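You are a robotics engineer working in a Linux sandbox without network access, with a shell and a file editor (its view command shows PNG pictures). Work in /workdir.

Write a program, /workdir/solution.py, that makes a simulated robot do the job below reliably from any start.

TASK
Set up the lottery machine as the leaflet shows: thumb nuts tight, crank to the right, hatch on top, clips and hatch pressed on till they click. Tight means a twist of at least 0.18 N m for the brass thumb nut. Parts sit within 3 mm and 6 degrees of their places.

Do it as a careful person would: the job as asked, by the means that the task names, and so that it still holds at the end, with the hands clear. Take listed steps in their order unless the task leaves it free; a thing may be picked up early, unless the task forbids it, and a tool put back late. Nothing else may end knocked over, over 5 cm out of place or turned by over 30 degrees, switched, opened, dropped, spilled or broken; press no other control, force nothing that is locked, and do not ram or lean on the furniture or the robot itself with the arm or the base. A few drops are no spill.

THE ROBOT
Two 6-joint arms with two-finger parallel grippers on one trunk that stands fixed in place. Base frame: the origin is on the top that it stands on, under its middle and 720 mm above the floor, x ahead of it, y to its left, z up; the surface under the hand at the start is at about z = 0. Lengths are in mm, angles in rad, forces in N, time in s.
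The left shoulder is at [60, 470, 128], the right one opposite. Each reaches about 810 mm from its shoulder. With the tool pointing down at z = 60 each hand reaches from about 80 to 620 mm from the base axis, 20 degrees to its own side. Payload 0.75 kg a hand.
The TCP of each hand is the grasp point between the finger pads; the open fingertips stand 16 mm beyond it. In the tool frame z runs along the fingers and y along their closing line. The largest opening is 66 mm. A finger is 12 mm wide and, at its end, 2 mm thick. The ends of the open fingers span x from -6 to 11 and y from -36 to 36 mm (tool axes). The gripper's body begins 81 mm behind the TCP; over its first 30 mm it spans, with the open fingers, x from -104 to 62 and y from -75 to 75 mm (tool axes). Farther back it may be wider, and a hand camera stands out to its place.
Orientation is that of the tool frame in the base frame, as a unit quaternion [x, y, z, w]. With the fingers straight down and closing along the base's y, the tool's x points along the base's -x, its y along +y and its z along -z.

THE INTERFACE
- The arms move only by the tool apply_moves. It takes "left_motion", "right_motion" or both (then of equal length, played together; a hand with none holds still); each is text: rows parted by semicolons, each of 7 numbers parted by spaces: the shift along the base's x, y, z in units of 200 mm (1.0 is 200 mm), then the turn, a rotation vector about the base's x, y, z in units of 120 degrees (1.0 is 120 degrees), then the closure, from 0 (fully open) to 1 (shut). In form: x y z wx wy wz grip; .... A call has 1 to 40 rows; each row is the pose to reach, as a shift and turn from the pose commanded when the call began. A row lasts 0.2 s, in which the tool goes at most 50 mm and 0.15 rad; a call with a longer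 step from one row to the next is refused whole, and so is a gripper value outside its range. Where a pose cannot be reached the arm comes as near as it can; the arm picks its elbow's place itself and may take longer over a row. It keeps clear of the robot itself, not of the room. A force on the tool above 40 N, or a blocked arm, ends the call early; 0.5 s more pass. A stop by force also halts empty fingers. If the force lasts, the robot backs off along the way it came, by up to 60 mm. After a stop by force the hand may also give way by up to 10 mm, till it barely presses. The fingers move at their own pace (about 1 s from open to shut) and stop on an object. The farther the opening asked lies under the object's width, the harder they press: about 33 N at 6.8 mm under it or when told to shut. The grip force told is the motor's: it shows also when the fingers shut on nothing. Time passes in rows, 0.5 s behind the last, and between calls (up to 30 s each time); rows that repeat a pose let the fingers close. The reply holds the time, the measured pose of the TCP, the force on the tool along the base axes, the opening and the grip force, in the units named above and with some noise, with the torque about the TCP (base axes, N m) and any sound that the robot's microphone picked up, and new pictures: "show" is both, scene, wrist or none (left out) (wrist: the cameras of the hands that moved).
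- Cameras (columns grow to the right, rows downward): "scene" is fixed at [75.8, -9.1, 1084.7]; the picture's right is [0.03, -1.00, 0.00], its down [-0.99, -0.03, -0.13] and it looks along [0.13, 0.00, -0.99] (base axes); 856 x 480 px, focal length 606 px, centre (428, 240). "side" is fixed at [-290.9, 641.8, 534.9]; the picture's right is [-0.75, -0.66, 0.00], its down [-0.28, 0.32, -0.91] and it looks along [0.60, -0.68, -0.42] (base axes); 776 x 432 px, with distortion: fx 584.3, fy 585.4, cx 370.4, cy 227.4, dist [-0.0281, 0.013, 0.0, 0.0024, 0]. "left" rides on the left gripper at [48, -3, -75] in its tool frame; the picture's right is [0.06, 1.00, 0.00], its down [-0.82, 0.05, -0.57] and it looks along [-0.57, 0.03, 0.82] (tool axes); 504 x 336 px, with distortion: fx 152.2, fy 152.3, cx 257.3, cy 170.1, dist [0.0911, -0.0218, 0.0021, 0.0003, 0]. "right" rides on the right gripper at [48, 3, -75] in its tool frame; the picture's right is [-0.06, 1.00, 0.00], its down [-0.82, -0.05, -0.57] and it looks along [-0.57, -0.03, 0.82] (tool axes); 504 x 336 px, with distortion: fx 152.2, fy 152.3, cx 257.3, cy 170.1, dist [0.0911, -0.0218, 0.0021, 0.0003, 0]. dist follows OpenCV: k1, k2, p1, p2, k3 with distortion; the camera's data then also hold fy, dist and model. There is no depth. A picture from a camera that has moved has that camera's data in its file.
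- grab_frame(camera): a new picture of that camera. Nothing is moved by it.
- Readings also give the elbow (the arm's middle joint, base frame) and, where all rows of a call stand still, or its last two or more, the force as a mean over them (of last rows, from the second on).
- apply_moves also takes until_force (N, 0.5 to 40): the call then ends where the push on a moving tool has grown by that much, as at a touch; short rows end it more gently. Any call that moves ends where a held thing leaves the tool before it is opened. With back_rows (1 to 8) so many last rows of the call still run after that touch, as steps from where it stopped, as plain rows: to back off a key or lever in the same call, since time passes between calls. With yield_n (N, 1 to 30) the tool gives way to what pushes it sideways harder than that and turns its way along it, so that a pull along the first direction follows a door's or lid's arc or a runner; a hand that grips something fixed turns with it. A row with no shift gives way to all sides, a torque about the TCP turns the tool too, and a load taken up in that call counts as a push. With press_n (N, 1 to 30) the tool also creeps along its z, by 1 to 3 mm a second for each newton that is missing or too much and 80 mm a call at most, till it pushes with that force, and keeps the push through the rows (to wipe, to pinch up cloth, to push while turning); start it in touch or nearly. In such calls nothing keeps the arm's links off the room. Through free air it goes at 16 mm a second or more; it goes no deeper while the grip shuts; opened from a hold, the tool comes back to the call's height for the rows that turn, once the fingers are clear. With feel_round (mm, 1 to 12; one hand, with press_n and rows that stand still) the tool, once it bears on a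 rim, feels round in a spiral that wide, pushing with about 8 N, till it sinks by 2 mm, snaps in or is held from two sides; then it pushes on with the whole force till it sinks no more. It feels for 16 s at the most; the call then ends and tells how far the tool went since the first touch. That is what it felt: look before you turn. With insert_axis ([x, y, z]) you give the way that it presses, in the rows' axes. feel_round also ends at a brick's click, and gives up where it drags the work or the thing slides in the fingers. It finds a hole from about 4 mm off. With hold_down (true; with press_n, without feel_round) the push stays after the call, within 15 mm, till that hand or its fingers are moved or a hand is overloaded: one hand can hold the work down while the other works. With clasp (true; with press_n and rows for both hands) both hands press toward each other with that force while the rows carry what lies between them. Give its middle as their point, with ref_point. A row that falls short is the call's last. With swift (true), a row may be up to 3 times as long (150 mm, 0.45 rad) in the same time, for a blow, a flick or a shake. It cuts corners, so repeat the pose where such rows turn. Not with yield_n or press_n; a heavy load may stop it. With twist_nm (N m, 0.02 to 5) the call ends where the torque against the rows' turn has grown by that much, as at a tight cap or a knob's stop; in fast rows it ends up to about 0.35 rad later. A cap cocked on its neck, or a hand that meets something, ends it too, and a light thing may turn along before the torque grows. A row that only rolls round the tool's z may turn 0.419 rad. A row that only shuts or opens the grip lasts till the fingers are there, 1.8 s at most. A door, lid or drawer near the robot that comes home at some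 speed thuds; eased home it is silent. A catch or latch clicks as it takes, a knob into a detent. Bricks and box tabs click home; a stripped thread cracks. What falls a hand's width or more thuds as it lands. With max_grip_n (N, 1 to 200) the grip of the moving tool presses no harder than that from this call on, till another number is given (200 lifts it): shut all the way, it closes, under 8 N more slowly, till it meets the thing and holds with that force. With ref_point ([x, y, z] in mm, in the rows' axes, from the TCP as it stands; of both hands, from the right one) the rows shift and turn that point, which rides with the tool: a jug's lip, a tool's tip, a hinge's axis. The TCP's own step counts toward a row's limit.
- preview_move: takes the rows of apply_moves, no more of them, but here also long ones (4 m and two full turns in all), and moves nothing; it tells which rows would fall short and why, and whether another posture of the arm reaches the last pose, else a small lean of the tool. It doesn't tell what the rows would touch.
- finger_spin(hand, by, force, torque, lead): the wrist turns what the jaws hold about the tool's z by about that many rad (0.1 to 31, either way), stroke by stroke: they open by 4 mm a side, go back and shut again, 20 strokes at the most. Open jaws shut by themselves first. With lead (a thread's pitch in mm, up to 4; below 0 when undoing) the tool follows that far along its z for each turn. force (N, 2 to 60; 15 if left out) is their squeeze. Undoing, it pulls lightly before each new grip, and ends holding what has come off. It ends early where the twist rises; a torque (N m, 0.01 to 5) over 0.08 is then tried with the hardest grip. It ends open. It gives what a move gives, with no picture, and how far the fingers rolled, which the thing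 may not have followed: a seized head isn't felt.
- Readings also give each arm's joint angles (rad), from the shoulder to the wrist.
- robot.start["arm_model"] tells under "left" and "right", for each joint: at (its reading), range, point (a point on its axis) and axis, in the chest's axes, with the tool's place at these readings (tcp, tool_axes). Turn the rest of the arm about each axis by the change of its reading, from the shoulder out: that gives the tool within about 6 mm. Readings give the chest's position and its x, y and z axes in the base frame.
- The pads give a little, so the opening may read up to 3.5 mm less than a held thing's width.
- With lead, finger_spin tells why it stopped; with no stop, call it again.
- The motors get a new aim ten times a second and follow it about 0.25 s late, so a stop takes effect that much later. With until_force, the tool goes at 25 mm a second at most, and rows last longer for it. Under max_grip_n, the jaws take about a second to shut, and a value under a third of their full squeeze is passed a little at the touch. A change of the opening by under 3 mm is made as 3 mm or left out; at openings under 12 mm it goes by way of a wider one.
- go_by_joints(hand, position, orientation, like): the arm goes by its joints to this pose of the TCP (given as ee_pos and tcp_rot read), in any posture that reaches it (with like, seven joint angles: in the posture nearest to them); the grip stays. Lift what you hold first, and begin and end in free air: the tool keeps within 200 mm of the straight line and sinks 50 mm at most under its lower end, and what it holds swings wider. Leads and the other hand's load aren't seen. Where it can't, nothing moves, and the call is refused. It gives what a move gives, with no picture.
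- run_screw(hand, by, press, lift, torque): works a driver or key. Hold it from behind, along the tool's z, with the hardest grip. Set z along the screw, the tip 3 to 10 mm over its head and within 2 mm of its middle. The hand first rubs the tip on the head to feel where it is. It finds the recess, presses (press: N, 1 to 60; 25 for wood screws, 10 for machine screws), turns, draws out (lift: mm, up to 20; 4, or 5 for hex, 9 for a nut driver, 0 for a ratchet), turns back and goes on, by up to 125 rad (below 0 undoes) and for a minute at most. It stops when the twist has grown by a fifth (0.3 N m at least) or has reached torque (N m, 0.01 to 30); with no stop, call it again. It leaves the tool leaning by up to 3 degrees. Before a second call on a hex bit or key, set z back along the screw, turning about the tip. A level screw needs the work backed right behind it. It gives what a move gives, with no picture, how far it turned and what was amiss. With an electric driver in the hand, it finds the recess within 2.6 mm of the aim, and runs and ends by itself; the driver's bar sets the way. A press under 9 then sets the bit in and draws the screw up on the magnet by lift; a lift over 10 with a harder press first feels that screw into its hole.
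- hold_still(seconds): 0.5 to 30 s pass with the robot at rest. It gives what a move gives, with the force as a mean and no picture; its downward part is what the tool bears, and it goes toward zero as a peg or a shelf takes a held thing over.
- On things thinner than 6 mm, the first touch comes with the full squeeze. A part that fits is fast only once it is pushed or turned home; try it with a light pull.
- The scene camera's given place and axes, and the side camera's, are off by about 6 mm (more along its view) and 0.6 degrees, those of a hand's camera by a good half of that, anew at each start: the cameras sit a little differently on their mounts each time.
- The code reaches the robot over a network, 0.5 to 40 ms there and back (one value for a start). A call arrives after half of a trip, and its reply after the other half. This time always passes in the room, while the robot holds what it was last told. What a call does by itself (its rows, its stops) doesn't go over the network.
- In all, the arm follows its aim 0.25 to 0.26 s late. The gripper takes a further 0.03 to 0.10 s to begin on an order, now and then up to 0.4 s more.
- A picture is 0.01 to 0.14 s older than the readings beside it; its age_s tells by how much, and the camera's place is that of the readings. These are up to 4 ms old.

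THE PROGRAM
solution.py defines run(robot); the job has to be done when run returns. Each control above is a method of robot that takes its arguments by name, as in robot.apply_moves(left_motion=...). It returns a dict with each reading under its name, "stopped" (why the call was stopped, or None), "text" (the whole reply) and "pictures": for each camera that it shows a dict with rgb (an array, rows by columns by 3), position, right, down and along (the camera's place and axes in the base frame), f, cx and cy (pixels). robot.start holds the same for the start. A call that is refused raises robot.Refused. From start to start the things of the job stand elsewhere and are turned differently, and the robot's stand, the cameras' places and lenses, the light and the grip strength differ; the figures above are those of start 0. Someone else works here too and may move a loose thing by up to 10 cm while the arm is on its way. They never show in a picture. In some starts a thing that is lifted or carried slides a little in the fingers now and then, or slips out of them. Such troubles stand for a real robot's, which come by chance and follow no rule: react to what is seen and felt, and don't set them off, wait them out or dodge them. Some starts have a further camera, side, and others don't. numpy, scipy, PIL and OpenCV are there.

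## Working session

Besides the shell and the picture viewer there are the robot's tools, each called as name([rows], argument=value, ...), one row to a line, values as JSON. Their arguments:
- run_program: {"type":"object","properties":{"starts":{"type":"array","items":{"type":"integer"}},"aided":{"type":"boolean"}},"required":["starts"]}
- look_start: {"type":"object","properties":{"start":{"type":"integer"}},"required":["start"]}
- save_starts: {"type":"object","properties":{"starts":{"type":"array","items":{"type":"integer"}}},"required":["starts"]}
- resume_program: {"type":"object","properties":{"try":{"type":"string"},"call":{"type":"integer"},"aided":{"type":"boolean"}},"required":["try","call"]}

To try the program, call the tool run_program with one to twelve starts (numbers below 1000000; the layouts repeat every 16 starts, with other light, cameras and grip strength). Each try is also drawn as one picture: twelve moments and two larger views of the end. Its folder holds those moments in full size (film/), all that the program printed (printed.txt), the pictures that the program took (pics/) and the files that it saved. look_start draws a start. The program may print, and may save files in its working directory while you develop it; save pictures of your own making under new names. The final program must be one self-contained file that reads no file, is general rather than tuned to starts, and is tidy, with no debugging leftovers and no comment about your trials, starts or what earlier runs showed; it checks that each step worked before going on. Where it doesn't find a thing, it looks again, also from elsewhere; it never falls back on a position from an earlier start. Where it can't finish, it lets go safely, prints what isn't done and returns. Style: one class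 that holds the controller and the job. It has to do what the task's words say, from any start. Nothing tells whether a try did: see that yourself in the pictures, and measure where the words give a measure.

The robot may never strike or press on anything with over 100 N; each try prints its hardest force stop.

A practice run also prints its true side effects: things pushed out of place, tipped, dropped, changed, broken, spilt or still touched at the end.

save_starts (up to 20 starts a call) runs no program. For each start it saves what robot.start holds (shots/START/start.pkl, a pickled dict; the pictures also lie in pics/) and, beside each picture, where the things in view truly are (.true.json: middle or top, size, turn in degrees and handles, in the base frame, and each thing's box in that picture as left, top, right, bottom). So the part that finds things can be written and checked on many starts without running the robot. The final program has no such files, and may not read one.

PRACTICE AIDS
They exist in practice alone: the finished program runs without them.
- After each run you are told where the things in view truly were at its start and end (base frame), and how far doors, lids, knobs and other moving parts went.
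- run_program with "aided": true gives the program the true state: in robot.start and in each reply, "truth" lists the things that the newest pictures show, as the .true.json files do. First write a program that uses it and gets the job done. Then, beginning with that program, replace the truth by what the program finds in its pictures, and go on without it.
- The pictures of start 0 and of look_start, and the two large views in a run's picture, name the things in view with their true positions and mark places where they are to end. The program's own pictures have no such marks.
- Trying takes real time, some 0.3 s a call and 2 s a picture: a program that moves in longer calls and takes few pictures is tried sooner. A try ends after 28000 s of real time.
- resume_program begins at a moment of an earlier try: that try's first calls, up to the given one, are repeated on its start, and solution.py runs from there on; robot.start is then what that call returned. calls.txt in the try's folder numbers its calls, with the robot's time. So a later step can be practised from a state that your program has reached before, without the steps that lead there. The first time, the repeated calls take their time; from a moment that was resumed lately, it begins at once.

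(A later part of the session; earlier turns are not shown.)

```bash
cd /workdir/dev; cat xlib.py geo.py shapes0.py
```

```text
import numpy as np, pickle, os, time, json
from scipy.spatial.transform import Rotation as Rot
np.set_printoptions(precision=2, suppress=True, linewidth=200)
DOWN = np.diag([-1., 1., -1.])
def rz(d): return Rot.from_euler('z', d, degrees=True).as_matrix()
def ry(d): return Rot.from_euler('y', d, degrees=True).as_matrix()
def rx(d): return Rot.from_euler('x', d, degrees=True).as_matrix()
class X:
    def __init__(s, robot):
        s.r = robot; s.last = robot.start; s.n = 0
        s.grip = {h: 0. for h in ('left', 'right')}
        s.cmd = {h: s.pose(h) for h in ('left', 'right')}
    def pose(s, h):
        return np.array(s.last[h + '_ee_pos'], float), Rot.from_quat(s.last[h + '_tcp_rot']).as_matrix()
    def go(s, h, p=None, R=None, g=None, v=40., w=0.13, hold=0, **kw):
        p0, R0 = s.cmd[h]
        p = p0 if p is None else np.array(p, float); R = R0 if R is None else R
        if g is not None: s.grip[h] = g
        d = p - p0; rv = Rot.from_matrix(R @ R0.T).as_rotvec()
        n = max(1, int(np.ceil(max(np.linalg.norm(d) / v, np.linalg.norm(rv) / w))))
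        ts = [(i + 1) / n for i in range(n)] + [1.] * hold
        rows = ';'.join(' '.join('%.6f' % x for x in [*(d * t / 200), *(rv * t / np.radians(120)), s.grip[h]]) for t in ts)
        s.last = s.r.apply_moves(**{h + '_motion': rows}, **kw)
        s.cmd[h] = (p, R)
        pm, Rm = s.pose(h)
        print(h, 'to', p, 'err', pm - p, np.degrees(Rot.from_matrix(Rm @ R.T).as_rotvec()), 'F', s.last[h + '_contact_force'], 'w', s.last[h + '_grip_width'], s.last['stopped'])
        return s.last
    def snap(s, cam, tag=''):
        r = s.r.grab_frame(camera=cam)
        d = dict(r); d['reading'] = {k: v for k, v in s.last.items() if k != 'pictures'}; d['cam'] = cam; d['tag'] = tag
        pickle.dump(d, open('snap_%03d.pkl' % s.n, 'wb')); s.n += 1
        return r

def ik(h, p, R):
    """joint angles (waist, shoulder, elbow, roll, pitch, spin) in own convention, or None"""
    sh = np.array([60., 470. if h == 'left' else -470., 128.])
    w = np.asarray(p, float) - 199.75 * R[:, 2] - sh
    a = np.arctan2(w[1], w[0]); r = np.hypot(w[0], w[1]); d = np.hypot(r, w[2])
    L1, L2 = 305.85, 300.
    c = (d * d - L1 * L1 - L2 * L2) / (2 * L1 * L2)
    if abs(c) > 1: return None
    e = np.arccos(c)
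    s = np.pi / 2 - (np.arctan2(w[2], r) + np.arctan2(L2 * np.sin(e), L1 + L2 * np.cos(e)))
    F = rz(np.degrees(a)) @ ry(np.degrees(s + e - np.pi / 2))
    M = F.T @ R @ np.array([[0, 0, -1.], [0, 1, 0], [1, 0, 0]])
    q = Rot.from_matrix(M).as_euler('XYX')
    if abs(q[0]) > np.pi / 2: q = np.array([q[0] - np.sign(q[0]) * np.pi, -q[1], q[2] - np.sign(q[2]) * np.pi])
    return np.array([a, s, e, *q])
def reach(h, p, R):
    q = ik(h, p, R)
    return q is not None and -1.7 < q[1] < 1.2 and 0.4 < q[2] < 2.9 and 0.45 < q[4] < 2.12 and abs(q[5]) < 2.95
CAMP = np.array([48., 0, -75]); 
def view_pose(target, dist, yaw, tilt, aim=15.):
    """hand pose so that target lies at dist from the camera, aim degrees from the tool's z toward the fingers"""
    R = rz(yaw) @ ry(-tilt) @ DOWN
    t = CAMP + dist * np.array([-np.sin(np.radians(aim)), 0, np.cos(np.radians(aim))])
    return np.asarray(target, float) - R @ t, R

def hand_pts():
    P = []
    for z in np.arange(16, -82, -10):
        w = 10 + (16 - z) * 0.3
        for sx in (-w, 0, w):
            for y in (-36 - (16 - z) * .3, -33, 33, 36 + (16 - z) * .3): P.append([sx, y, z])
    for z in (-70, -96, -111, -150):
        for x in np.linspace(-104, 62, 9):
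            for y in np.linspace(-75, 75, 9):
                if abs(x) < 45 or abs(y) < 30: P.append([x, y, z])
    for z in (-200, -250):
        for x in (-40, 40):
            for y in (-40, 40): P.append([x, y, z])
    return np.array(P)
HP = hand_pts()
def clear(p, R, things, m=12):
    W = HP @ R.T + p
    if W[:, 2].min() < m + 8: return False
    if (np.hypot(W[:, 0], W[:, 1]) < 90).any(): return False
    for t in things:
        q = (W - t['centre']) @ rz(t['yaw'])
        if (np.abs(q) < np.array(t['size']) / 2 + m).all(1).any(): return False
    return True
def path_clear(a, b, things):
    rv = Rot.from_matrix(b[1] @ a[1].T).as_rotvec()
    return all(clear(a[0] + (b[0] - a[0]) * t, Rot.from_rotvec(rv * t).as_matrix() @ a[1], things, 8) for t in np.linspace(0, 1, 12))
def visit(x, h, p, R, things):
    if not reach(h, p, R) or not clear(p, R, things): return False
    a = x.cmd[h]
    if not path_clear(a, (p, R), things):
        for z in (120, 180, 240, 300):
            u, v = np.array([*a[0][:2], max(z, a[0][2])]), np.array([*p[:2], max(z, p[2])])
            if reach(h, u, a[1]) and reach(h, v, R) and path_clear((u, a[1]), (v, R), things): break
        else: return False
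        x.go(h, u); x.go(h, v, R)
    x.go(h, p, R, hold=1)
    if any('out of reach' in k for k in x.last): x.cmd[h] = x.pose(h); print('short')
    return True
import numpy as np
import cv2
from scipy.spatial import ConvexHull
from scipy.spatial.transform import Rotation


# ------------------------------------------------------------------ poses (4 x 4, mm)
def pose(p=(0, 0, 0), R=None):
    T = np.eye(4)
    T[:3, 3] = p
    if R is not None:
        T[:3, :3] = R
    return T


def shift(x=0., y=0., z=0.):
    return pose((x, y, z))


def turn(axis, degrees):
    return pose(R=Rotation.from_euler(axis, degrees, degrees=True).as_matrix())


def flat(x, y, z, yaw):
    return shift(x, y, z) @ turn('z', yaw)


def inv(T):
    return pose(-T[:3, :3].T @ T[:3, 3], T[:3, :3].T)


def put(T, P):
    return np.asarray(P) @ T[:3, :3].T + T[:3, 3]


def screw(v):
    return pose(v[:3], Rotation.from_rotvec(v[3:]).as_matrix())


def rotvec(R):
    return Rotation.from_matrix(R[:3, :3]).as_rotvec()


def unscrew(T):
    return np.r_[T[:3, 3], rotvec(T)]


def yaw_of(T):
    return np.degrees(np.arctan2(T[1, 0] - T[0, 1], T[0, 0] + T[1, 1]))


def tilt_of(T):
    return np.degrees(np.arccos(np.clip(T[2, 2], -1, 1)))


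def wrap(a, period=360.):
    return (a + period / 2) % period - period / 2


def unit(v):
    return v / np.maximum(np.linalg.norm(v, axis=-1, keepdims=True), 1e-9)


def rect(x0, x1, y0, y1):
    return [(x0, y0), (x1, y0), (x1, y1), (x0, y1)]


def ngon(r, n, phase=0.):
    a = phase + np.arange(n) * 2 * np.pi / n
    return np.c_[r * np.cos(a), r * np.sin(a)]


# ------------------------------------------------------------------ shapes
class Shape:
    """A rigid body: convex solids that hide and collide, and edge samples to be found in pictures."""

    def __init__(self, step=3.):
        self.step = step
        self.rows = []      # place, direction, the two faces' normals, rounding
        self.flanks = []    # round walls, whose outline depends on the view
        self.solids = []
        self.corners = []

    def solid(self, points, T=np.eye(4)):
        points = put(T, points)
        planes = ConvexHull(points).equations
        self.solids.append(planes[np.unique(planes.round(4), axis=0, return_index=True)[1]])
        self.corners.append(points)

    def edge(self, a, b, n1, n2, r=0., T=np.eye(4), count=None):
        a, b = put(T, a), put(T, b)
        n1, n2 = (T[:3, :3] @ unit(np.asarray(n, float)) for n in (n1, n2))
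        count = count or max(1, round(np.linalg.norm(b - a) / self.step))
        for t in (np.arange(count) + .5) / count:
            self.rows.append([*(a + (b - a) * t), *unit(b - a), *n1, *n2, r])

    def prism(self, outline, z0, z1, r=0., T=np.eye(4), solid=True, ends=(True, True)):
        """The outline runs anticlockwise round the matter."""
        P = np.asarray(outline, float)
        Q = np.roll(P, -1, 0)
        N = unit(np.c_[Q[:, 1] - P[:, 1], P[:, 0] - Q[:, 0], np.zeros(len(P))])
        for i in range(len(P)):
            for z, up, wanted in ((z0, -1, ends[0]), (z1, 1, ends[1])):
                if wanted:
                    self.edge((*P[i], z), (*Q[i], z), N[i], (0, 0, up), r, T)
            if N[i] @ N[i - 1] < .9:
                self.edge((*P[i], z0), (*P[i], z1), N[i], N[i - 1], r, T)
        if solid:
            self.solid([(*p, z) for p in P for z in (z0, z1)], T)

    def circle(self, radius, z, n1, n2, r=0., T=np.eye(4)):
        """n1 and n2 are the two faces' normals as (outward, upward)."""
        count = max(10, round(2 * np.pi * radius / self.step))
        for c, s in ngon(1, count):
            p, t = np.array([radius * c, radius * s, z]), np.array([-s, c, 0])
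            self.edge(p - t, p + t, *[(n[0] * c, n[0] * s, n[1]) for n in (n1, n2)], r, T, 1)

    def cone(self, r0, z0, r1, z1, r=0., T=np.eye(4), ends=(True, True)):
        wall = (z1 - z0, r0 - r1)
        for radius, z, up, wanted in ((r0, z0, -1, ends[0]), (r1, z1, 1, ends[1])):
            if wanted:
                self.circle(radius, z, wall, (0, up), r, T)
        self.flanks.append((r0, z0, r1, z1, T))
        self.solid([(*p, z) for radius, z in ((r0, z0), (r1, z1)) for p in ngon(radius, 12)], T)

    def done(self):
        self.rows = np.array(self.rows)
        self.points = np.vstack(self.corners)
        self.low, self.high = self.points.min(0), self.points.max(0)
        self.planes = np.vstack(self.solids)
        self.starts = np.cumsum([0] + [len(s) for s in self.solids[:-1]])
        return self

    def hides(self, P, eye, inset=.35):
        """Which of the points lie behind this body, as seen from the eye (all in its own frame)."""
        at_eye = self.planes[:, :3] @ eye + self.planes[:, 3] + inset
        rate = (P - eye) @ self.planes[:, :3].T
        t = -at_eye / np.where(np.abs(rate) < 1e-9, 1e-9, rate)
        enter = np.maximum.reduceat(np.where(rate <= -1e-9, t, 0), self.starts, 1)
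        leave = np.minimum.reduceat(np.where(rate > -1e-9, t, 1), self.starts, 1)
        return (np.maximum(enter, 0) < np.minimum(leave, 1)).any(1)

    def gap(self, P):
        """Distance of points (in its own frame) from the body; a little short near corners."""
        return np.maximum.reduceat(P @ self.planes[:, :3].T + self.planes[:, 3], self.starts, 1).min(1)

    def seen_from(self, eye):
        """Edge samples that face the eye: place, direction, and the outward normal where it is outline."""
        P, D, n1, n2, r = np.split(self.rows, [3, 6, 9, 12], 1)
        ray = unit(eye - P)
        f1, f2 = (n1 * ray).sum(1), (n2 * ray).sum(1)
        mid = unit(n1 + n2)
        out = unit(np.cross(D, ray))
        out *= np.sign((out * mid).sum(1, keepdims=True))
        outline = ((f1 > .03) != (f2 > .03))[:, None]
        P = P - r * mid / (mid * n1).sum(1, keepdims=True) + r * np.where(outline, out, mid)
        keep = np.maximum(f1, f2) > .03
        P, D, out = [P[keep]], [D[keep]], [(out * outline)[keep]]
        for r0, z0, r1, z1, T in self.flanks:
            e = put(inv(T), eye)
            slope = (r1 - r0) / (z1 - z0)
            c = (r0 + slope * (e[2] - z0)) / max(np.hypot(e[0], e[1]), 1e-6)
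            if abs(c) < .98:
                count = max(1, round((z1 - z0) / self.step))
                t = ((np.arange(count) + .5) / count)[:, None]
                for a in np.arctan2(e[1], e[0]) + np.array([-1, 1]) * np.arccos(c):
                    n = np.array([np.cos(a), np.sin(a), 0])
                    lo, hi = put(T, r0 * n + (0, 0, z0)), put(T, r1 * n + (0, 0, z1))
                    P.append(lo + (hi - lo) * t)
                    D.append(np.tile(unit(hi - lo), (count, 1)))
                    out.append(np.tile(T[:3, :3] @ unit(n - (0, 0, slope)), (count, 1)))
        P, D, out = np.vstack(P), np.vstack(D), np.vstack(out)
        keep = ~self.hides(P, eye)
        return P[keep], D[keep], out[keep]
ON_EDGE = pose(R=np.array([[0., 0, 1], [1, 0, 0], [0, 1, 0]]))   # outline in (y, z), depth along x
PAR = dict(
 plinth=dict(top=20, r=1.0, sx=92, sy=40, px=95, py=28, stud_r=3, stud_h=20, pin_r=2.5, pin_h=6, fx=0, fy=-58, fw=48, fd=31, ft=4, fh=5, rx=85, ry=-56, ri=25.5, ro=29, rh=4, kx=-88, ky=-56, kw=11, kd=8, kt=3, kh=26),
 upright=dict(thick=12, foot=8, half=40, base=40, neck=108, head=18, notch=6, seat=111, hx=17, px=20, py=28, hr=3.6, pr=3.6),
 drum=dict(w=25, r=.8, hole=16, hub_r=9, hub=30, axle_r=4.5, left=58, right=66, arm=4, arm_w=5, drop=40, knob_r=6, knob=96, depth=10),
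 dish=dict(wall=3, r=1.2, floor=3),
 sign=dict(panel=98, pw=6.5, pd=4, r=.8),
 nut=dict(r=13.2, boss=7, boss_h=5, hole=3),
 clip=dict(w=8, l=21.5, z=7, r=1., lw=9, ll=22.5, lt=4, tw=5, tl=5, tz=2),
 hatch=dict(plug=15, z0=8, z1=11, z2=14, stem=6, z3=22, knob=8, r=1.5, r1=.7),
 bell=dict(z0=2, r1=17, z1=14, r2=12, z2=34, r3=6, z3=42, h=6, z4=80, k=7, z5=87, k2=3.5),
)
def mk_plinth(top, r, sx, sy, px, py, stud_r, stud_h, pin_r, pin_h, fx, fy, fw, fd, ft, fh, rx, ry, ri, ro, rh, kx, ky, kw, kd, kt, kh):
    s = Shape(5)
    s.prism(rect(-120, 120, -95, 95), 0, top, r)
    s.step = 2.5
    for side in (-1, 1):
        s.cone(stud_r, top, stud_r, top + stud_h, T=shift(side * sx, sy), ends=(0, 1))
        for y in (sy - py, sy + py):
            s.cone(pin_r, top, pin_r, top + pin_h, T=shift(side * px, y), ends=(0, 1))
    for x, y, w, d, t, h, step in ((fx, fy, fw, fd, ft, fh, 4), (kx, ky, kw, kd, kt, kh, 2.5)):
        s.step = step
        T = shift(x, y)
        s.prism(rect(-w, w, -d, d), top, top + h, T=T, solid=False)
        s.prism(rect(t - w, w - t, t - d, d - t)[::-1], top, top + h, T=T, solid=False)
        for box in (rect(-w, w, -d, t - d), rect(-w, w, d - t, d), rect(-w, t - w, -d, d), rect(w - t, w, -d, d)):
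            s.solid([(*p, z) for p in box for z in (top, top + h)], T)
    s.step = 4
    T = shift(rx, ry)
    for radius, out in ((ri, -1), (ro, 1)):
        s.circle(radius, top + rh, (out, 0), (0, 1), T=T)
    return s.done()
def mk_upright(thick, foot, half, base, neck, head, notch, seat, hx, px, py, hr, pr):
    s = Shape(3)
    x0 = -35 + thick
    prof = [(-base, 0), (base, 0), (base, foot), (head, neck), (head, 125), (notch, 125), (notch, seat), (-notch, seat), (-notch, 125), (-head, 125), (-head, neck), (-base, foot)]
    s.prism(prof, -35, x0, T=ON_EDGE, solid=False)
    s.rows = [r for r in s.rows if not (r[0] > x0 - .1 and r[2] < foot)]
    for piece in ([(-base, 0), (base, 0), (base, foot), (head, neck), (-head, neck), (-base, foot)], rect(-head, head, neck - 5, seat), rect(notch, head, neck, 125), rect(-head, -notch, neck, 125)):
        s.solid([(*p, x) for p in piece for x in (-35, x0)], ON_EDGE)
    n = len(s.rows)
    s.prism(rect(x0, 35, -half, half), 0, foot)
    s.rows[n:] = [r for r in s.rows[n:] if r[0] > x0 + .1]
    s.edge((x0, -half, foot), (x0, half, foot), (0, 0, 1), (1, 0, 0))
    for x, y, r in ((hx, 0, hr), (px, py, pr), (px, -py, pr)):
        s.circle(r, foot, (0, 1), (0, 1), T=shift(x, y))
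    return s.done()
def mk_drum(w, r, hole, hub_r, hub, axle_r, left, right, arm, arm_w, drop, knob_r, knob, depth):
    s = Shape(4)
    s.prism(ngon(70 / np.cos(np.pi / 8), 8, np.pi / 8), -w, w, r, ON_EDGE)
    s.step = 2.5
    s.circle(hole, 70, (0, 1), (0, 1))
    s.cone(axle_r, -left, axle_r, right, T=ON_EDGE)
    s.cone(hub_r, -hub, hub_r, hub, T=ON_EDGE)
    s.prism(rect(-arm_w, arm_w, -drop - arm_w, arm_w), right - arm, right, T=ON_EDGE)
    s.cone(knob_r, right, knob_r, knob, 1, shift(z=-drop) @ ON_EDGE)
    return s.done()
def mk_dish(wall, r, floor):
    s = Shape(3)
    s.prism(rect(-43, 43, -26, 26), 0, 22, r, solid=False)
    s.prism(rect(wall - 43, 43 - wall, wall - 26, 26 - wall)[::-1], floor, 22, solid=False)
    for box, top in ((rect(-43, 43, -26, wall - 26), 22), (rect(-43, 43, 26 - wall, 26), 22), (rect(-43, wall - 43, -26, 26), 22), (rect(43 - wall, 43, -26, 26), 22), (rect(-43, 43, -26, 26), floor)):
        s.solid([(*p, z) for p in box for z in (0, top)])
    return s.done()
def mk_sign(panel, pw, pd, r):
    s = Shape(3)
    s.prism(rect(-30, 30, -4, 4), panel, 140, r)
    s.prism(rect(-pw, pw, -pd, pd), 24, panel, ends=(0, 0))
    return s.done()
def mk_nut(r, boss, boss_h, hole):
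    s = Shape(2)
    s.cone(r, boss_h, r, 17)
    s.cone(boss, 0, boss, boss_h, ends=(1, 0))
    s.circle(hole, 17, (0, 1), (0, 1))
    return s.done()
def mk_clip(w, l, z, r, lw, ll, lt, tw, tl, tz):
    s = Shape(2)
    s.prism(rect(-w, w, -l, l), z, 19, r)
    s.prism(rect(-lw, lw, ll - lt, ll), 0, z, .3)
    s.prism(rect(-lw, lw, -ll, lt - ll), 0, z, .3)
    s.prism(rect(-tw, tw, -tl, tl), tz, z, ends=(1, 0))
    return s.done()
def mk_hatch(plug, z0, z1, z2, stem, z3, knob, r, r1):
    s = Shape(2.5)
    s.cone(plug, 0, plug, z0, ends=(1, 0))
    s.cone(21, z0, 21, z1, r1)
    s.solid([(*p, z) for radius, z in ((21, z1), (stem, z2)) for p in ngon(radius, 12)])
    s.cone(stem, z2, stem, z3, ends=(1, 0))
    s.cone(knob, z3, knob, 28, r)
    return s.done()
def mk_bell(z0, r1, z1, r2, z2, r3, z3, h, z4, k, z5, k2):
    s = Shape(3)
    s.cone(24, 0, 24, z0, ends=(1, 0))
    prof = [(24, z0), (r1, z1), (r2, z2), (r3, z3), (h, z4), (k, z5), (k2, 94)]
    for a, b in zip(prof, prof[1:]):
        s.cone(*a, *b, ends=(0, b[1] == 94))
    return s.done()
MK = dict(plinth=mk_plinth, upright=mk_upright, drum=mk_drum, dish=mk_dish, sign=mk_sign, nut=mk_nut, clip=mk_clip, hatch=mk_hatch, bell=mk_bell)
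```

```bash
cd /workdir/dev; cat view0.py fit0.py tools.py t2.py
```

```text
class View:
    """One picture with its camera."""
    def __init__(self, pic):
        self.rgb = pic['rgb']
        self.height, self.width = self.rgb.shape[:2]
        self.f = np.array([pic['f'], pic.get('fy', pic['f'])])
        self.c = np.array([pic['cx'], pic['cy']]) - PIX0
        self.dist = np.asarray(pic.get('dist', np.zeros(5)), float)
        U, _, V = np.linalg.svd(np.c_[pic['right'], pic['down'], pic['along']])
        self.given = pose(pic['position'], U @ V)
        self.T = self.given.copy()
        self.tone = cv2.GaussianBlur(self.rgb.astype(np.float32), (0, 0), .6)

    def project(self, P):
        """Pixels of points given in the camera's frame."""
        q = P[..., :2] / np.maximum(P[..., 2:], 1e-3)
        x, y = q[..., 0], q[..., 1]
        k1, k2, p1, p2, k3 = self.dist
        r2 = np.minimum(x * x + y * y, 4.)
        k = 1 + r2 * (k1 + r2 * (k2 + r2 * k3))
        return np.stack([x * k + 2 * p1 * x * y + p2 * (r2 + 2 * x * x), y * k + p1 * (r2 + 2 * y * y) + 2 * p2 * x * y], -1) * self.f + self.c

    def inside(self, P, margin=3):
        uv = self.project(P)
        return (P[..., 2] > 5) & (uv > margin).all(-1) & (uv < (self.width - 1 - margin, self.height - 1 - margin)).all(-1)

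    def sample(self, image, uv):
        shape = uv.shape[:-1]
        uv = uv.reshape(-1, 2).astype(np.float32)
        pad = -len(uv) % 512
        grid = np.vstack([uv, np.zeros((pad, 2), np.float32)]).reshape(-1, 512, 2)
        got = cv2.remap(image, grid, None, cv2.INTER_LINEAR, borderMode=cv2.BORDER_REPLICATE)
        return got.reshape(len(uv) + pad, -1)[:len(uv)].reshape(*shape, -1)
PIX0 = 0.5
class Body:
    def __init__(self, shape, T, info=None):
        self.shape, self.T, self.info = shape, T, info
def spread(*s):
    s = np.array(s, float); s[3:] = np.radians(s[3:])
    return np.diag(1 / s ** 2)
def edges_of(v, body, others, mask=None):
    C = inv(v.T) @ body.T
    P, D, O = body.shape.seen_from(inv(C)[:3, 3])
    Pc = put(C, P); keep = v.inside(Pc)
    if mask is not None:
        uv = v.project(Pc[keep]).round().astype(int); keep[keep] = ~mask[uv[:, 1], uv[:, 0]]
    for o in others:
        if o is not body and keep.any():
            B = inv(o.T)
            keep[keep] = ~o.shape.hides(put(B @ body.T, P[keep]), put(B, v.T[:3, 3]))
    return P[keep], D[keep], O[keep]
def lines_of(v, C, P, D):
    Pc = put(C, P); uv = v.project(Pc)
    J = np.stack([(v.project(Pc + .01 * e) - uv) / .01 for e in np.eye(3)], -1)
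    t = np.einsum('nij,nj->ni', J, D @ C[:3, :3].T)
    size = np.linalg.norm(t, axis=1)
    n = np.c_[-t[:, 1], t[:, 0]] / np.maximum(size, 1e-6)[:, None]
    return Pc, uv, n, np.einsum('ni,nij->nj', n, J), size
def seek(v, uv, n, reach):
    step = .5 if reach <= 6 else 1.
    s = np.arange(-reach - 2, reach + 2.01, step)
    t = np.c_[n[:, 1], -n[:, 0]]
    prof = sum(v.sample(v.tone, uv[:, None] + s[None, :, None] * n[:, None] + k * t[:, None]) for k in (-1, 0, 1)) / 3
    k = int(1 / step) if step == 1 else 1
    g = np.linalg.norm(prof[:, 2 * k:] - prof[:, :-2 * k], axis=2) / (2 * k * step); s = s[k:-k]
    peak = (g[:, 1:-1] >= g[:, :-2]) & (g[:, 1:-1] > g[:, 2:])
    strength = g[:, 1:-1] ** 2 / (g[:, 1:-1] ** 2 + 12. ** 2)
    score = peak * strength * np.exp(-.5 * (s[1:-1] / (reach * .6)) ** 2)
    i = score.argmax(1); r = np.arange(len(uv))
    a, b, c = g[r, i], g[r, i + 1], g[r, i + 2]
    return s[i + 1] + step * np.clip(.5 * (a - c) / np.minimum(a - 2 * b + c, -1e-6), -1, 1), strength[r, i] * (score[r, i] > 0)
def fit(v, bodies, cam_info, reaches=(12, 8, 5, 3, 2, 2), mask=None, T0=None, sigma=1.):
    free = [b for b in bodies if b.info is not None]
    start = [v.T.copy() if T0 is None else T0] + [b.T.copy() for b in free]
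    infos = [cam_info] + [b.info for b in free]
    for reach in reaches:
        Js, rs, ws, own = [], [], [], []
        for b in bodies:
            P, D, O = edges_of(v, b, bodies, mask)
            if len(P) < 3: continue
            C = inv(v.T) @ b.T
            Pc, uv, n, g, size = lines_of(v, C, P, D)
            d, w = seek(v, uv, n, reach)
            w = w * np.minimum(1, size * 3 / 2.5)
            J = np.zeros((len(P), 6 * len(infos)))
            J[:, :6] = -np.c_[g, np.cross(Pc, g)]
            if b.info is not None:
                k = 6 + 6 * free.index(b); go = g @ C[:3, :3]
                J[:, k:k + 6] = np.c_[go, np.cross(P, go)]
            Js.append(J); rs.append(d); ws.append(w)
        if not Js: return 0, 0, None
        J, r, w = np.vstack(Js), np.concatenate(rs), np.concatenate(ws)
        now = [v.T] + [b.T for b in free]
        off = np.concatenate([unscrew(inv(a) @ b) for a, b in zip(start, now)])
        L = np.zeros((len(off), len(off)))
        for k, m in enumerate(infos): L[6 * k:6 * k + 6, 6 * k:6 * k + 6] = m
        x = np.zeros(len(off))
        for scale in np.array([.8, .5, .35, .25, .25]) * reach:
            e = r - J @ x
            W = w / (1 + (e / scale) ** 2) ** 2 / (sigma * max(1, reach / 2)) ** 2
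            H = J.T @ (J * W[:, None]) + L
            x = np.linalg.solve(H, J.T @ (W * r) - L @ off)
        v.T = v.T @ screw(x[:6])
        for k, b in enumerate(free): b.T = b.T @ screw(x[6 + 6 * k:12 + 6 * k])
    e = r - J @ x
    return (w * np.exp(-.5 * (e / .6) ** 2)).sum() / len(w), len(w), H
import pickle, glob, json, sys
from PIL import Image, ImageDraw
np.set_printoptions(precision=2, suppress=True, linewidth=200)
KIND = {'lottery plinth': 'plinth', 'drum upright': 'upright', 'red lottery drum': 'drum', 'green ball dish': 'dish', 'prize sign': 'sign', 'brass thumb nut': 'nut', 'black axle clip': 'clip', 'gold drum hatch': 'hatch', 'brass hand bell': 'bell'}
def true_poses(things):
    out = []
    for t in things:
        k = KIND.get(t['name'])
        if not k: continue
        T = flat(*t['centre'][:2], t['foot_top_z'][0], t['yaw'])
        if k == 'drum': T = flat(*t['centre'], t['yaw']) @ shift(-DRUM_OFF)
        out.append((k, T, t))
    return out
DRUM_OFF = 19.
def overlay(v, items, scale=3, box=None, colour=(0, 255, 255)):
    im = Image.fromarray(v.rgb); box = box or (0, 0, im.width, im.height)
    im = im.crop(box).resize((int((box[2] - box[0]) * scale), int((box[3] - box[1]) * scale)), Image.BICUBIC)
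    d = ImageDraw.Draw(im)
    for shape, T in items:
        C = inv(v.T) @ T
        P, D, O = shape.seen_from(inv(C)[:3, 3]); P = put(C, P)
        for (u, w) in (v.project(P[v.inside(P)]) + .5 - box[:2]) * scale:
            d.rectangle([u - .5, w - .5, u + .5, w + .5], fill=colour)
    return im
def sheet(ims, out, cols):
    w = max(i.width for i in ims); h = max(i.height for i in ims)
    W = Image.new('RGB', (w * cols, h * ((len(ims) + cols - 1) // cols)))
    for k, i in enumerate(ims): W.paste(i, ((k % cols) * w, (k // cols) * h))
    W.save(out)
for f in ('geo','shapes0','view0','tools','fit0'): exec(open(f'/workdir/dev/{f}.py').read())
S={k:MK[k](**PAR[k]) for k in MK}
def load(run,st):
    tp=true_poses(json.load(open(f'/workdir/shots/{st}/pics/000_scene.true.json'))['things'])
    out=[]
    for n,f in enumerate(sorted(glob.glob(f'/workdir/runs/{run}/snap_*.pkl'))):
        d=pickle.load(open(f,'rb'))
        if d['cam'] in('left','right') and d['tag']!='grip': out.append(dict(run=run,n=n,hand=d['cam'],tag=d['tag'],reading=d['reading'],v=View(d['pictures'][d['cam']]),tp=tp))
    for h in ('left','right'):
        vs=[o for o in out if o['hand']==h]
        if not vs: continue
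        m=np.percentile(np.array([o['v'].rgb.max(2) for o in vs]),80,axis=0)<120
        m[:130]=False
        m=cv2.dilate(m.astype(np.uint8),np.ones((9,9),np.uint8))>0
        for o in vs: o['mask']=m
    return out
if __name__=='__main__':
    rng=np.random.default_rng(0)
    data=load('004_start7',7)+load('005_start12',12)
    prev=np.eye(4); res={}
    for o in data:
        v=o['v']; bodies=[Body(S[k],T) for k,T,t in o['tp'] if not t['tilt'] and np.linalg.norm(T[:3,3]-v.given[:3,3])<450]
        best=None
        for k in range(14):
            v.T=v.given@(prev if k%2==0 else np.eye(4))@screw(rng.normal(size=6)*[5,5,5,.04,.04,.03]*(k>1))
            sc,n,H=fit(v,bodies,spread(10,10,10,4,4,4),(20,14,9,5,3,2),o['mask'],v.given)
            if best is None or sc>best[0]: best=(sc,n,v.T.copy())
            if k>=3 and best[0]>.45: break
        v.T=best[2]; prev=inv(v.given)@v.T; res[o['run'],o['n']]=v.T
        E=v.T@inv(v.given)
        print(o['run'],o['n'],o['hand'],o['tag'],'%.2f'%best[0],best[1],v.T[:3,3]-v.given[:3,3],np.degrees(rotvec(E)),flush=True)
    pickle.dump(res,open('/workdir/tmp/camposes.pkl','wb'))
```

```bash
cd /workdir; ls start0/pics tmp/v4 tmp/v5 pics | head -200; cat shots/0/pics/000_scene.true.json | head -c 5000; cat dev/mont.py dev/crop.py dev/dump.py
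```

```text
pics:

start0/pics:
000_left.json
000_left.png
000_right.json
000_right.png
000_scene.json
000_scene.png
000_side.json
000_side.png

tmp/v4:
00__scene.png
01_drum_left.png
02_drum_left.png
03_drum_left.png
04_drum_left.png
05_drum_left.png
06_drum_left.png
07_drum_left.png
08_drum_left.png
09_drum_left.png
10_drum_left.png
11_hatch_left.png
12_hatch_left.png
13_hatch_left.png
14_hatch_left.png
15_hatch_left.png
16_clip_left.png
17_clip_left.png
18_clip_left.png
19_clip_left.png
20_clip_left.png
21_clip_left.png
22_nut_left.png
23_nut_left.png
24_nut_left.png
25_nut_left.png
26_nut_left.png
27_nut_left.png
28_upright_left.png
29_upright_left.png
30_upright_left.png
31_upright_left.png
32_upright_left.png
33_upright_left.png
34_upright_left.png
35_sign_right.png
36_sign_right.png
37_sign_right.png
38_sign_right.png
39_sign_right.png
40_sign_right.png
41_sign_right.png
42_sign_right.png
43_socket_right.png
44_socket_right.png
45_socket_right.png
46_socket_right.png
47_upright_right.png
48_upright_right.png
49_upright_right.png
50_upright_right.png
51_upright_right.png
52_upright_right.png
53_upright_right.png
54_upright_right.png
55_upright_right.png
56_upright_right.png
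57_dish_right.png
58_dish_right.png
59_dish_right.png
60_dish_right.png
61_dish_right.png
62_dish_right.png
63_dish_right.png
64_dish_right.png
65_clip_right.png
66_clip_right.png
67_clip_right.png
68_clip_right.png
69_clip_right.png
70_clip_right.png
71_clip_right.png
72_clip_right.png
73_plinth_right.png
74_plinth_right.png
75_plinth_right.png
76_plinth_right.png
77_plinth_right.png
78_plinth_right.png
79_plinth_right.png
80_studR_right.png
81_studR_right.png
82_studR_right.png
83_studR_right.png
84_front_right.png
85_front_right.png
86_front_right.png
87_front_right.png
88_socket2_right.png

tmp/v5:
00_plinth_left.png
01_plinth_left.png
02_plinth_left.png
03_plinth_left.png
04_studL_left.png
05_studL_left.png
06_studL_left.png
07_socket_left.png
08_socket_left.png
09_socket_left.png
10_socket_left.png
11_socket_left.png
12_socket_left.png
13_frame_left.png
14_frame_left.png
15_frame_left.png
16_frame_left.png
17_ring_left.png
18_bell_left.png
19_bell_left.png
20_bell_left.png
21_bell_left.png
22_bell_left.png
23_bell_left.png
24_bell_left.png
25_grip_left.png
26_grip_side.png
27_grip_scene.png
28_grip_left.png
29_grip_side.png
30_grip_scene.png
31_grip_left.png
32_grip_side.png
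33_grip_scene.png
34_grip_left.png
35_grip_side.png
36_grip_scene.png
37_grip_left.png
38_grip_side.png
39_grip_scene.png
40_grip_left.png
41_grip_left.png
42_grip_left.png
43_grip_left.png
44_grip_left.png
{"time_s": 0.0, "things": [{"name": "lottery plinth", "centre": [291.0, -60.0, 23.0], "size": [240.0, 190.0, 46.0], "yaw": -93.0, "tilt": 0, "foot_top_z": [0.0, 46.0], "box": [390, 147, 530, 263]}, {"name": "drum upright", "centre": [380.0, 138.0, 71.0], "size": [70.0, 80.0, 125.0], "yaw": 90.0, "tilt": 0, "foot_top_z": [8.0, 133.0], "box": [333, 124, 373, 177]}, {"name": "drum upright", "centre": [380.0, -278.0, 71.0], "size": [70.0, 80.0, 125.0], "yaw": -90.0, "tilt": 0, "foot_top_z": [8.0, 133.0], "box": [566, 129, 601, 158]}, {"name": "red lottery drum", "centre": [362.0, 299.0, 78.0], "size": [146.0, 140.0, 140.0], "yaw": -90.0, "tilt": 0, "foot_top_z": [8.0, 148.0], "box": [212, 128, 302, 195]}, {"name": "green ball dish", "centre": [253.0, -286.0, 19.0], "size": [86.0, 52.0, 22.0], "yaw": -85.0, "tilt": 0, "foot_top_z": [8.0, 30.0], "box": [562, 212, 615, 245]}, {"name": "prize sign", "centre": [385.0, -400.0, 78.0], "size": [60.0, 8.0, 140.0], "yaw": -90.0, "tilt": 0, "foot_top_z": [8.0, 148.0], "box": [648, 133, 698, 159]}, {"name": "brass hand bell", "centre": [186.0, 322.0, 51.0], "size": [48.0, 48.0, 94.0], "yaw": 81.0, "tilt": 17, "foot_top_z": [-1.0, 104.0], "box": [225, 238, 260, 265]}, {"name": "brass thumb nut", "centre": [245.0, 120.0, 17.0], "size": [27.0, 27.0, 17.0], "yaw": -90.0, "tilt": 0, "foot_top_z": [8.0, 25.0], "box": [352, 219, 367, 235]}, {"name": "black axle clip", "centre": [245.0, 180.0, 18.0], "size": [18.0, 45.0, 19.0], "yaw": -90.0, "tilt": 0, "foot_top_z": [8.0, 27.0], "box": [320, 213, 332, 240]}, {"name": "brass thumb nut", "centre":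 [185.0, -253.0, 17.0], "size": [27.0, 27.0, 17.0], "yaw": -35.0, "tilt": 0, "foot_top_z": [8.0, 25.0], "box": [561, 258, 578, 274]}, {"name": "black axle clip", "centre": [200.0, -385.0, 18.0], "size": [18.0, 45.0, 19.0], "yaw": -90.0, "tilt": 0, "foot_top_z": [8.0, 27.0], "box": [637, 246, 651, 273]}, {"name": "gold drum hatch", "centre": [240.0, 250.0, 22.0], "size": [42.0, 42.0, 28.0], "yaw": -90.0, "tilt": 0, "foot_top_z": [8.0, 36.0], "box": [275, 217, 299, 240]}, {"name": "large lottery parts board", "centre": [320.0, 255.0, 4.0], "size": [320.0, 230.0, 8.0], "yaw": -90.0, "tilt": 0, "foot_top_z": [0.0, 8.0], "box": [195, 125, 378, 251]}, {"name": "lottery machine leaflet", "centre": [571.0, -92.0, 133.0], "size": [420.0, 193.0, 265.0], "yaw": -94.0, "tilt": 0, "foot_top_z": [0.0, 265.0], "box": [359, 0, 629, 120]}, {"name": "small lottery parts board", "centre": [295.0, -325.0, 15.0], "size": [210.0, 260.0, 30.0], "yaw": -90.0, "tilt": 0, "foot_top_z": [0.0, 30.0], "box": [549, 137, 666, 280]}]}import sys, glob
from PIL import Image, ImageDraw
def mont(files, out, cols=3, scale=1.0, rot=True, crop=None):
    ims=[]
    for f in files:
        im=Image.open(f).convert('RGB')
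        if crop: im=im.crop(crop)
        if rot and ('left' in f.split('/')[-1] or 'right' in f.split('/')[-1]): im=im.rotate(180)
        im=im.resize((int(im.width*scale),int(im.height*scale)),Image.BICUBIC)
        ImageDraw.Draw(im).text((3,3),f.split('/')[-1],fill=(0,255,255))
        ims.append(im)
    w=max(i.width for i in ims); h=max(i.height for i in ims)
    W=Image.new('RGB',(w*cols,h*((len(ims)+cols-1)//cols)))
    for k,i in enumerate(ims): W.paste(i,((k%cols)*w,(k//cols)*h))
    W.save(out)
if __name__=='__main__':
    mont(sys.argv[4:],sys.argv[1],int(sys.argv[2]),float(sys.argv[3]))
import sys
sys.path.insert(0,'/workdir/dev')
from mont import mont
out,cols,scale=sys.argv[1],int(sys.argv[2]),float(sys.argv[3])
box=tuple(int(v) for v in sys.argv[4].split(','))
mont(sys.argv[5:],out,cols,scale,crop=box)
import pickle,glob,sys,os
from PIL import Image
run,out=sys.argv[1],sys.argv[2]
os.makedirs(out,exist_ok=True)
for i,f in enumerate(sorted(glob.glob(run+'/snap_*.pkl'))):
    d=pickle.load(open(f,'rb')); c=d['cam']; r=d['reading']
    Image.fromarray(d['pictures'][c]['rgb']).save(f'{out}/{i:02d}_{d["tag"]}_{c}.png')
    if len(sys.argv)>3 and c in('left','right'): print(i,c,d['tag'],r[c+'_ee_pos'],r[c+'_joint angles'],[v for k,v in r.items() if 'reach' in k or 'short' in k])
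```

View /workdir/start0/pics/000_scene.png

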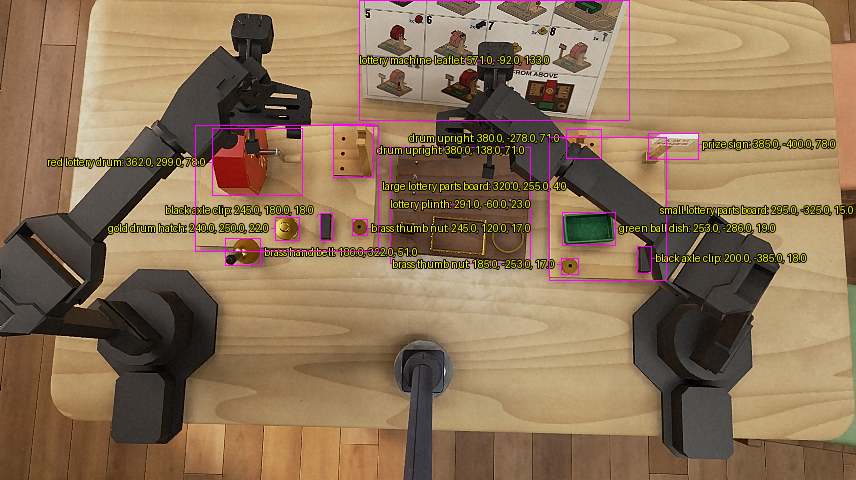

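View /workdir/start0/pics/000_side.png

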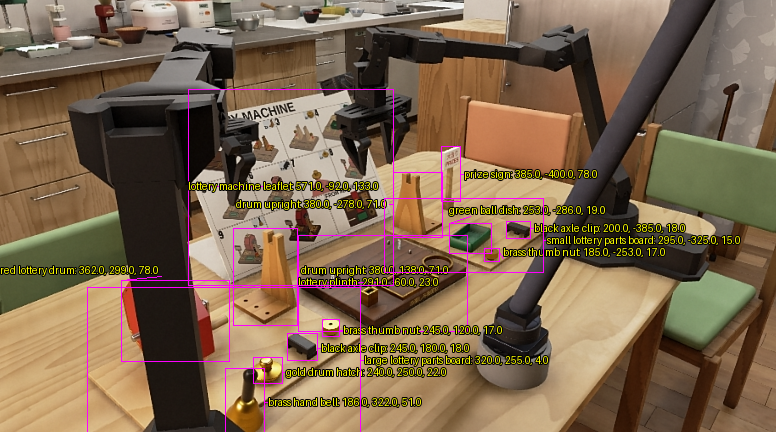

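```bash
cd /workdir; ls runs/003_start11 runs/003_start11/pics | head -60; python3 dev/dump.py runs/003_start11 tmp/v3; ls tmp/v3; python3 dev/mont.py tmp/m.png 3 1.2 tmp/v4/7[3-9]* tmp/v4/8[0-4]*
```

```text
runs/003_start11:
calls.txt
film
film.png
pics
printed.txt
snap_000.pkl
snap_001.pkl
snap_002.pkl
snap_003.pkl
snap_004.pkl
snap_005.pkl
snap_006.pkl
snap_007.pkl
snap_008.pkl
snap_009.pkl
snap_010.pkl
snap_011.pkl
snap_012.pkl
solution.py

runs/003_start11/pics:
000_left.json
000_left.png
000_right.json
000_right.png
000_scene.json
000_scene.png
000_side.json
000_side.png
003_scene.json
003_scene.png
005_right.json
005_right.png
007_right.json
007_right.png
009_right.json
009_right.png
012_right.json
012_right.png
014_right.json
014_right.png
016_right.json
016_right.png
019_right.json
019_right.png
021_right.json
021_right.png
023_right.json
023_right.png
026_right.json
026_right.png
028_right.json
028_right.png
030_right.json
030_right.png
00__scene.png
01_leaf_right.png
02_leaf_right.png
03_leaf_right.png
04_leaf_right.png
05_leaf_right.png
06_leaf_right.png
07_leaf_right.png
08_leaf_right.png
09_leaf_right.png
10_leaf_right.png
11_leaf_right.png
12_leaf_right.png
```

View /workdir/tmp/m.png

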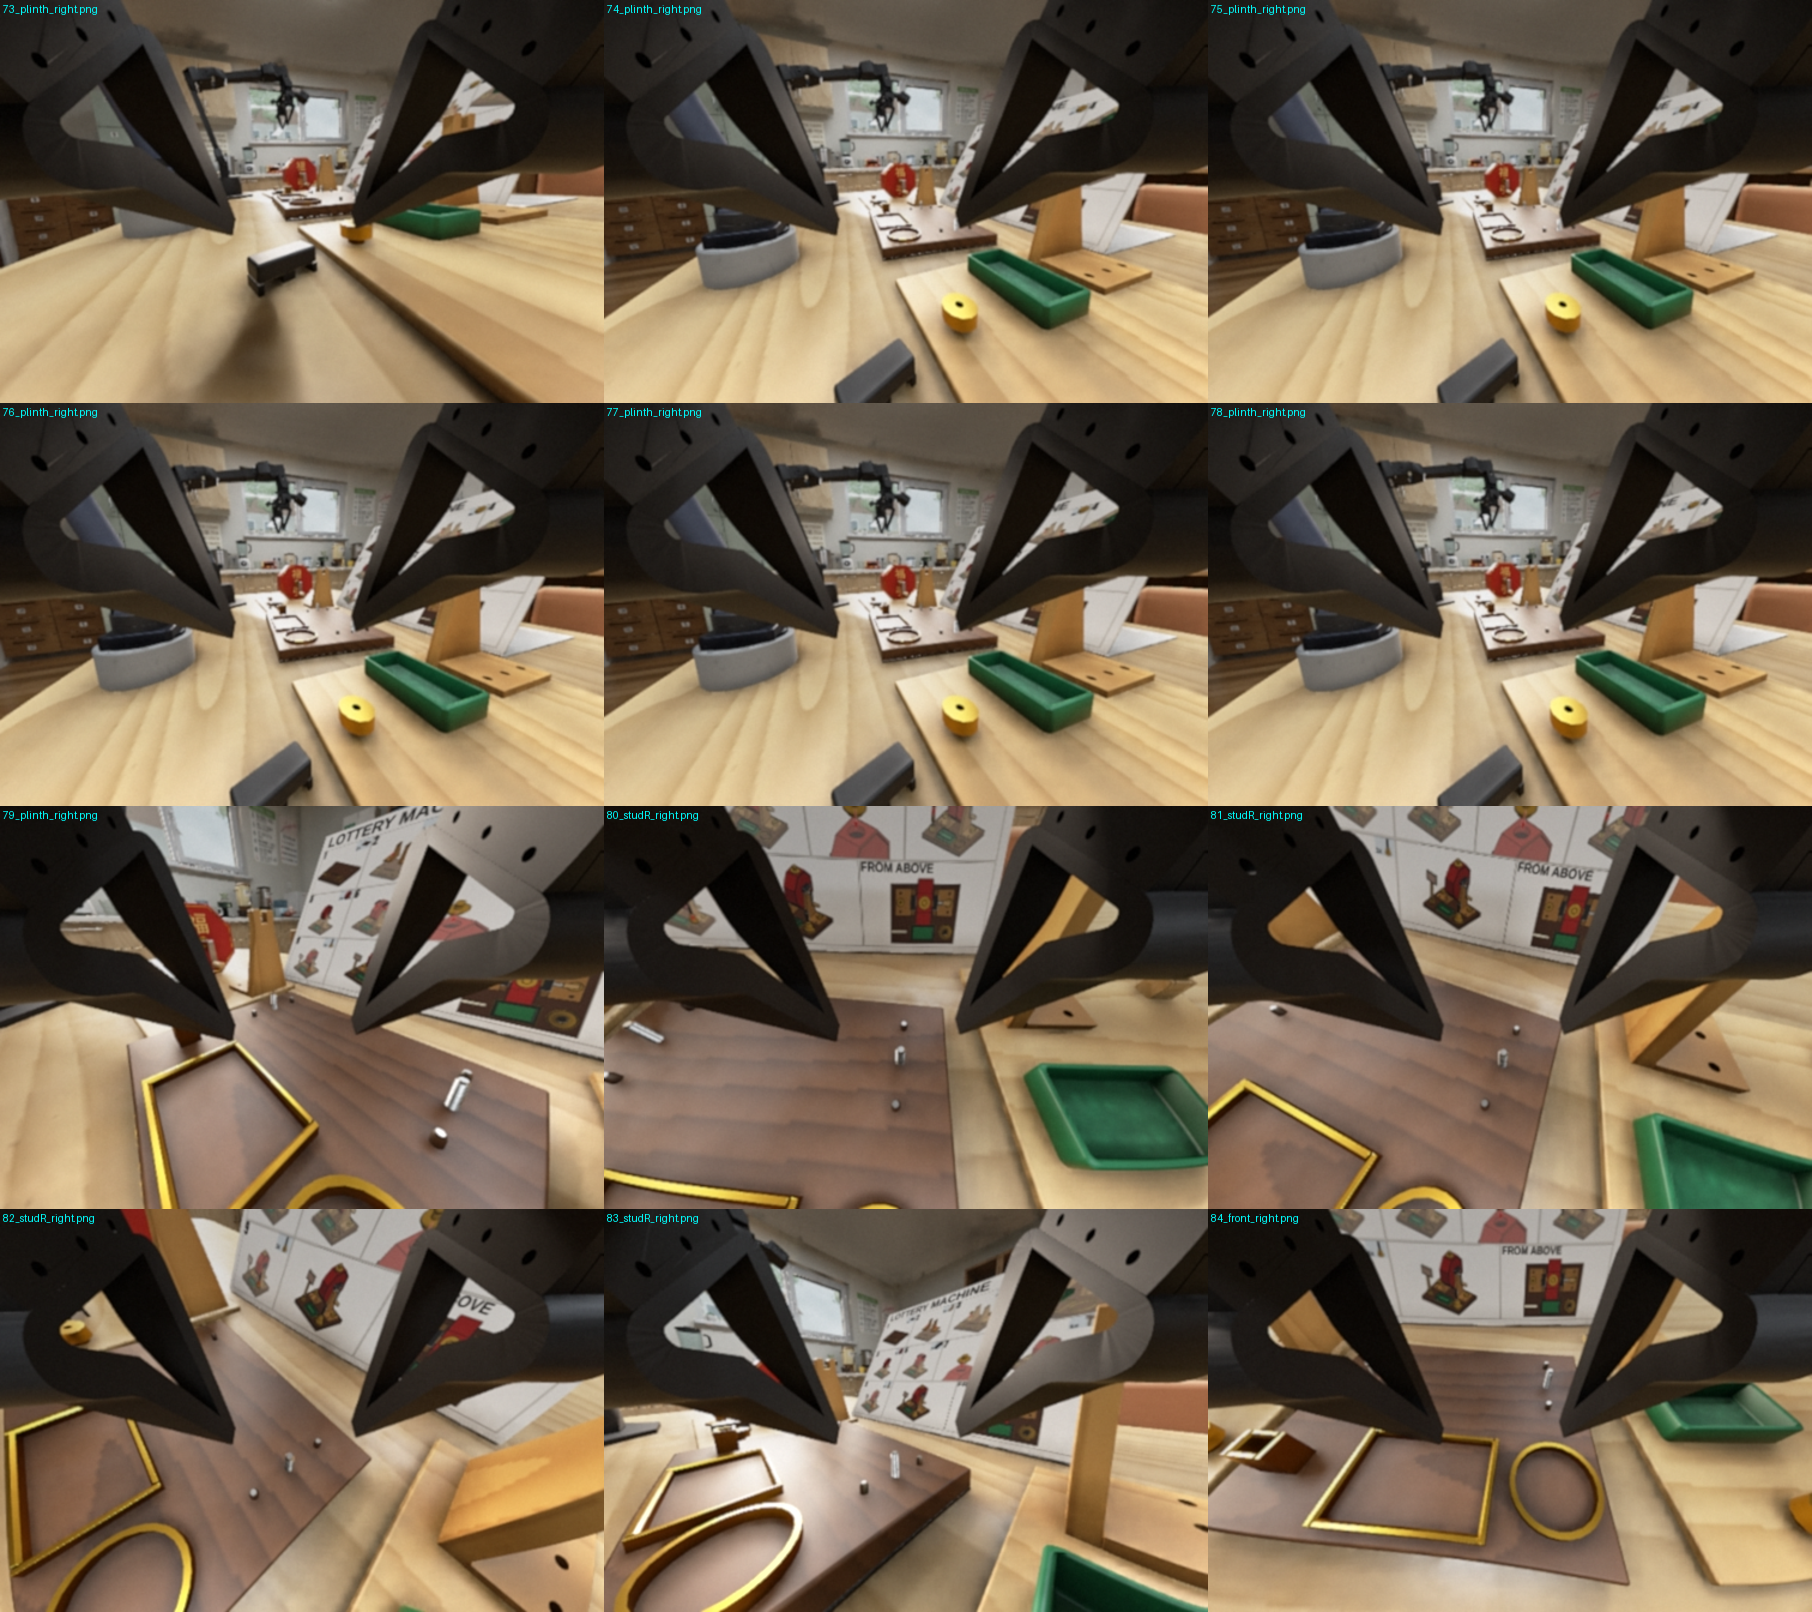

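```bash
cd /workdir; python3 dev/mont.py tmp/m.png 3 1.3 tmp/v5/0[0-9]* tmp/v5/1[0-1]*
```

```text
(no output)
```

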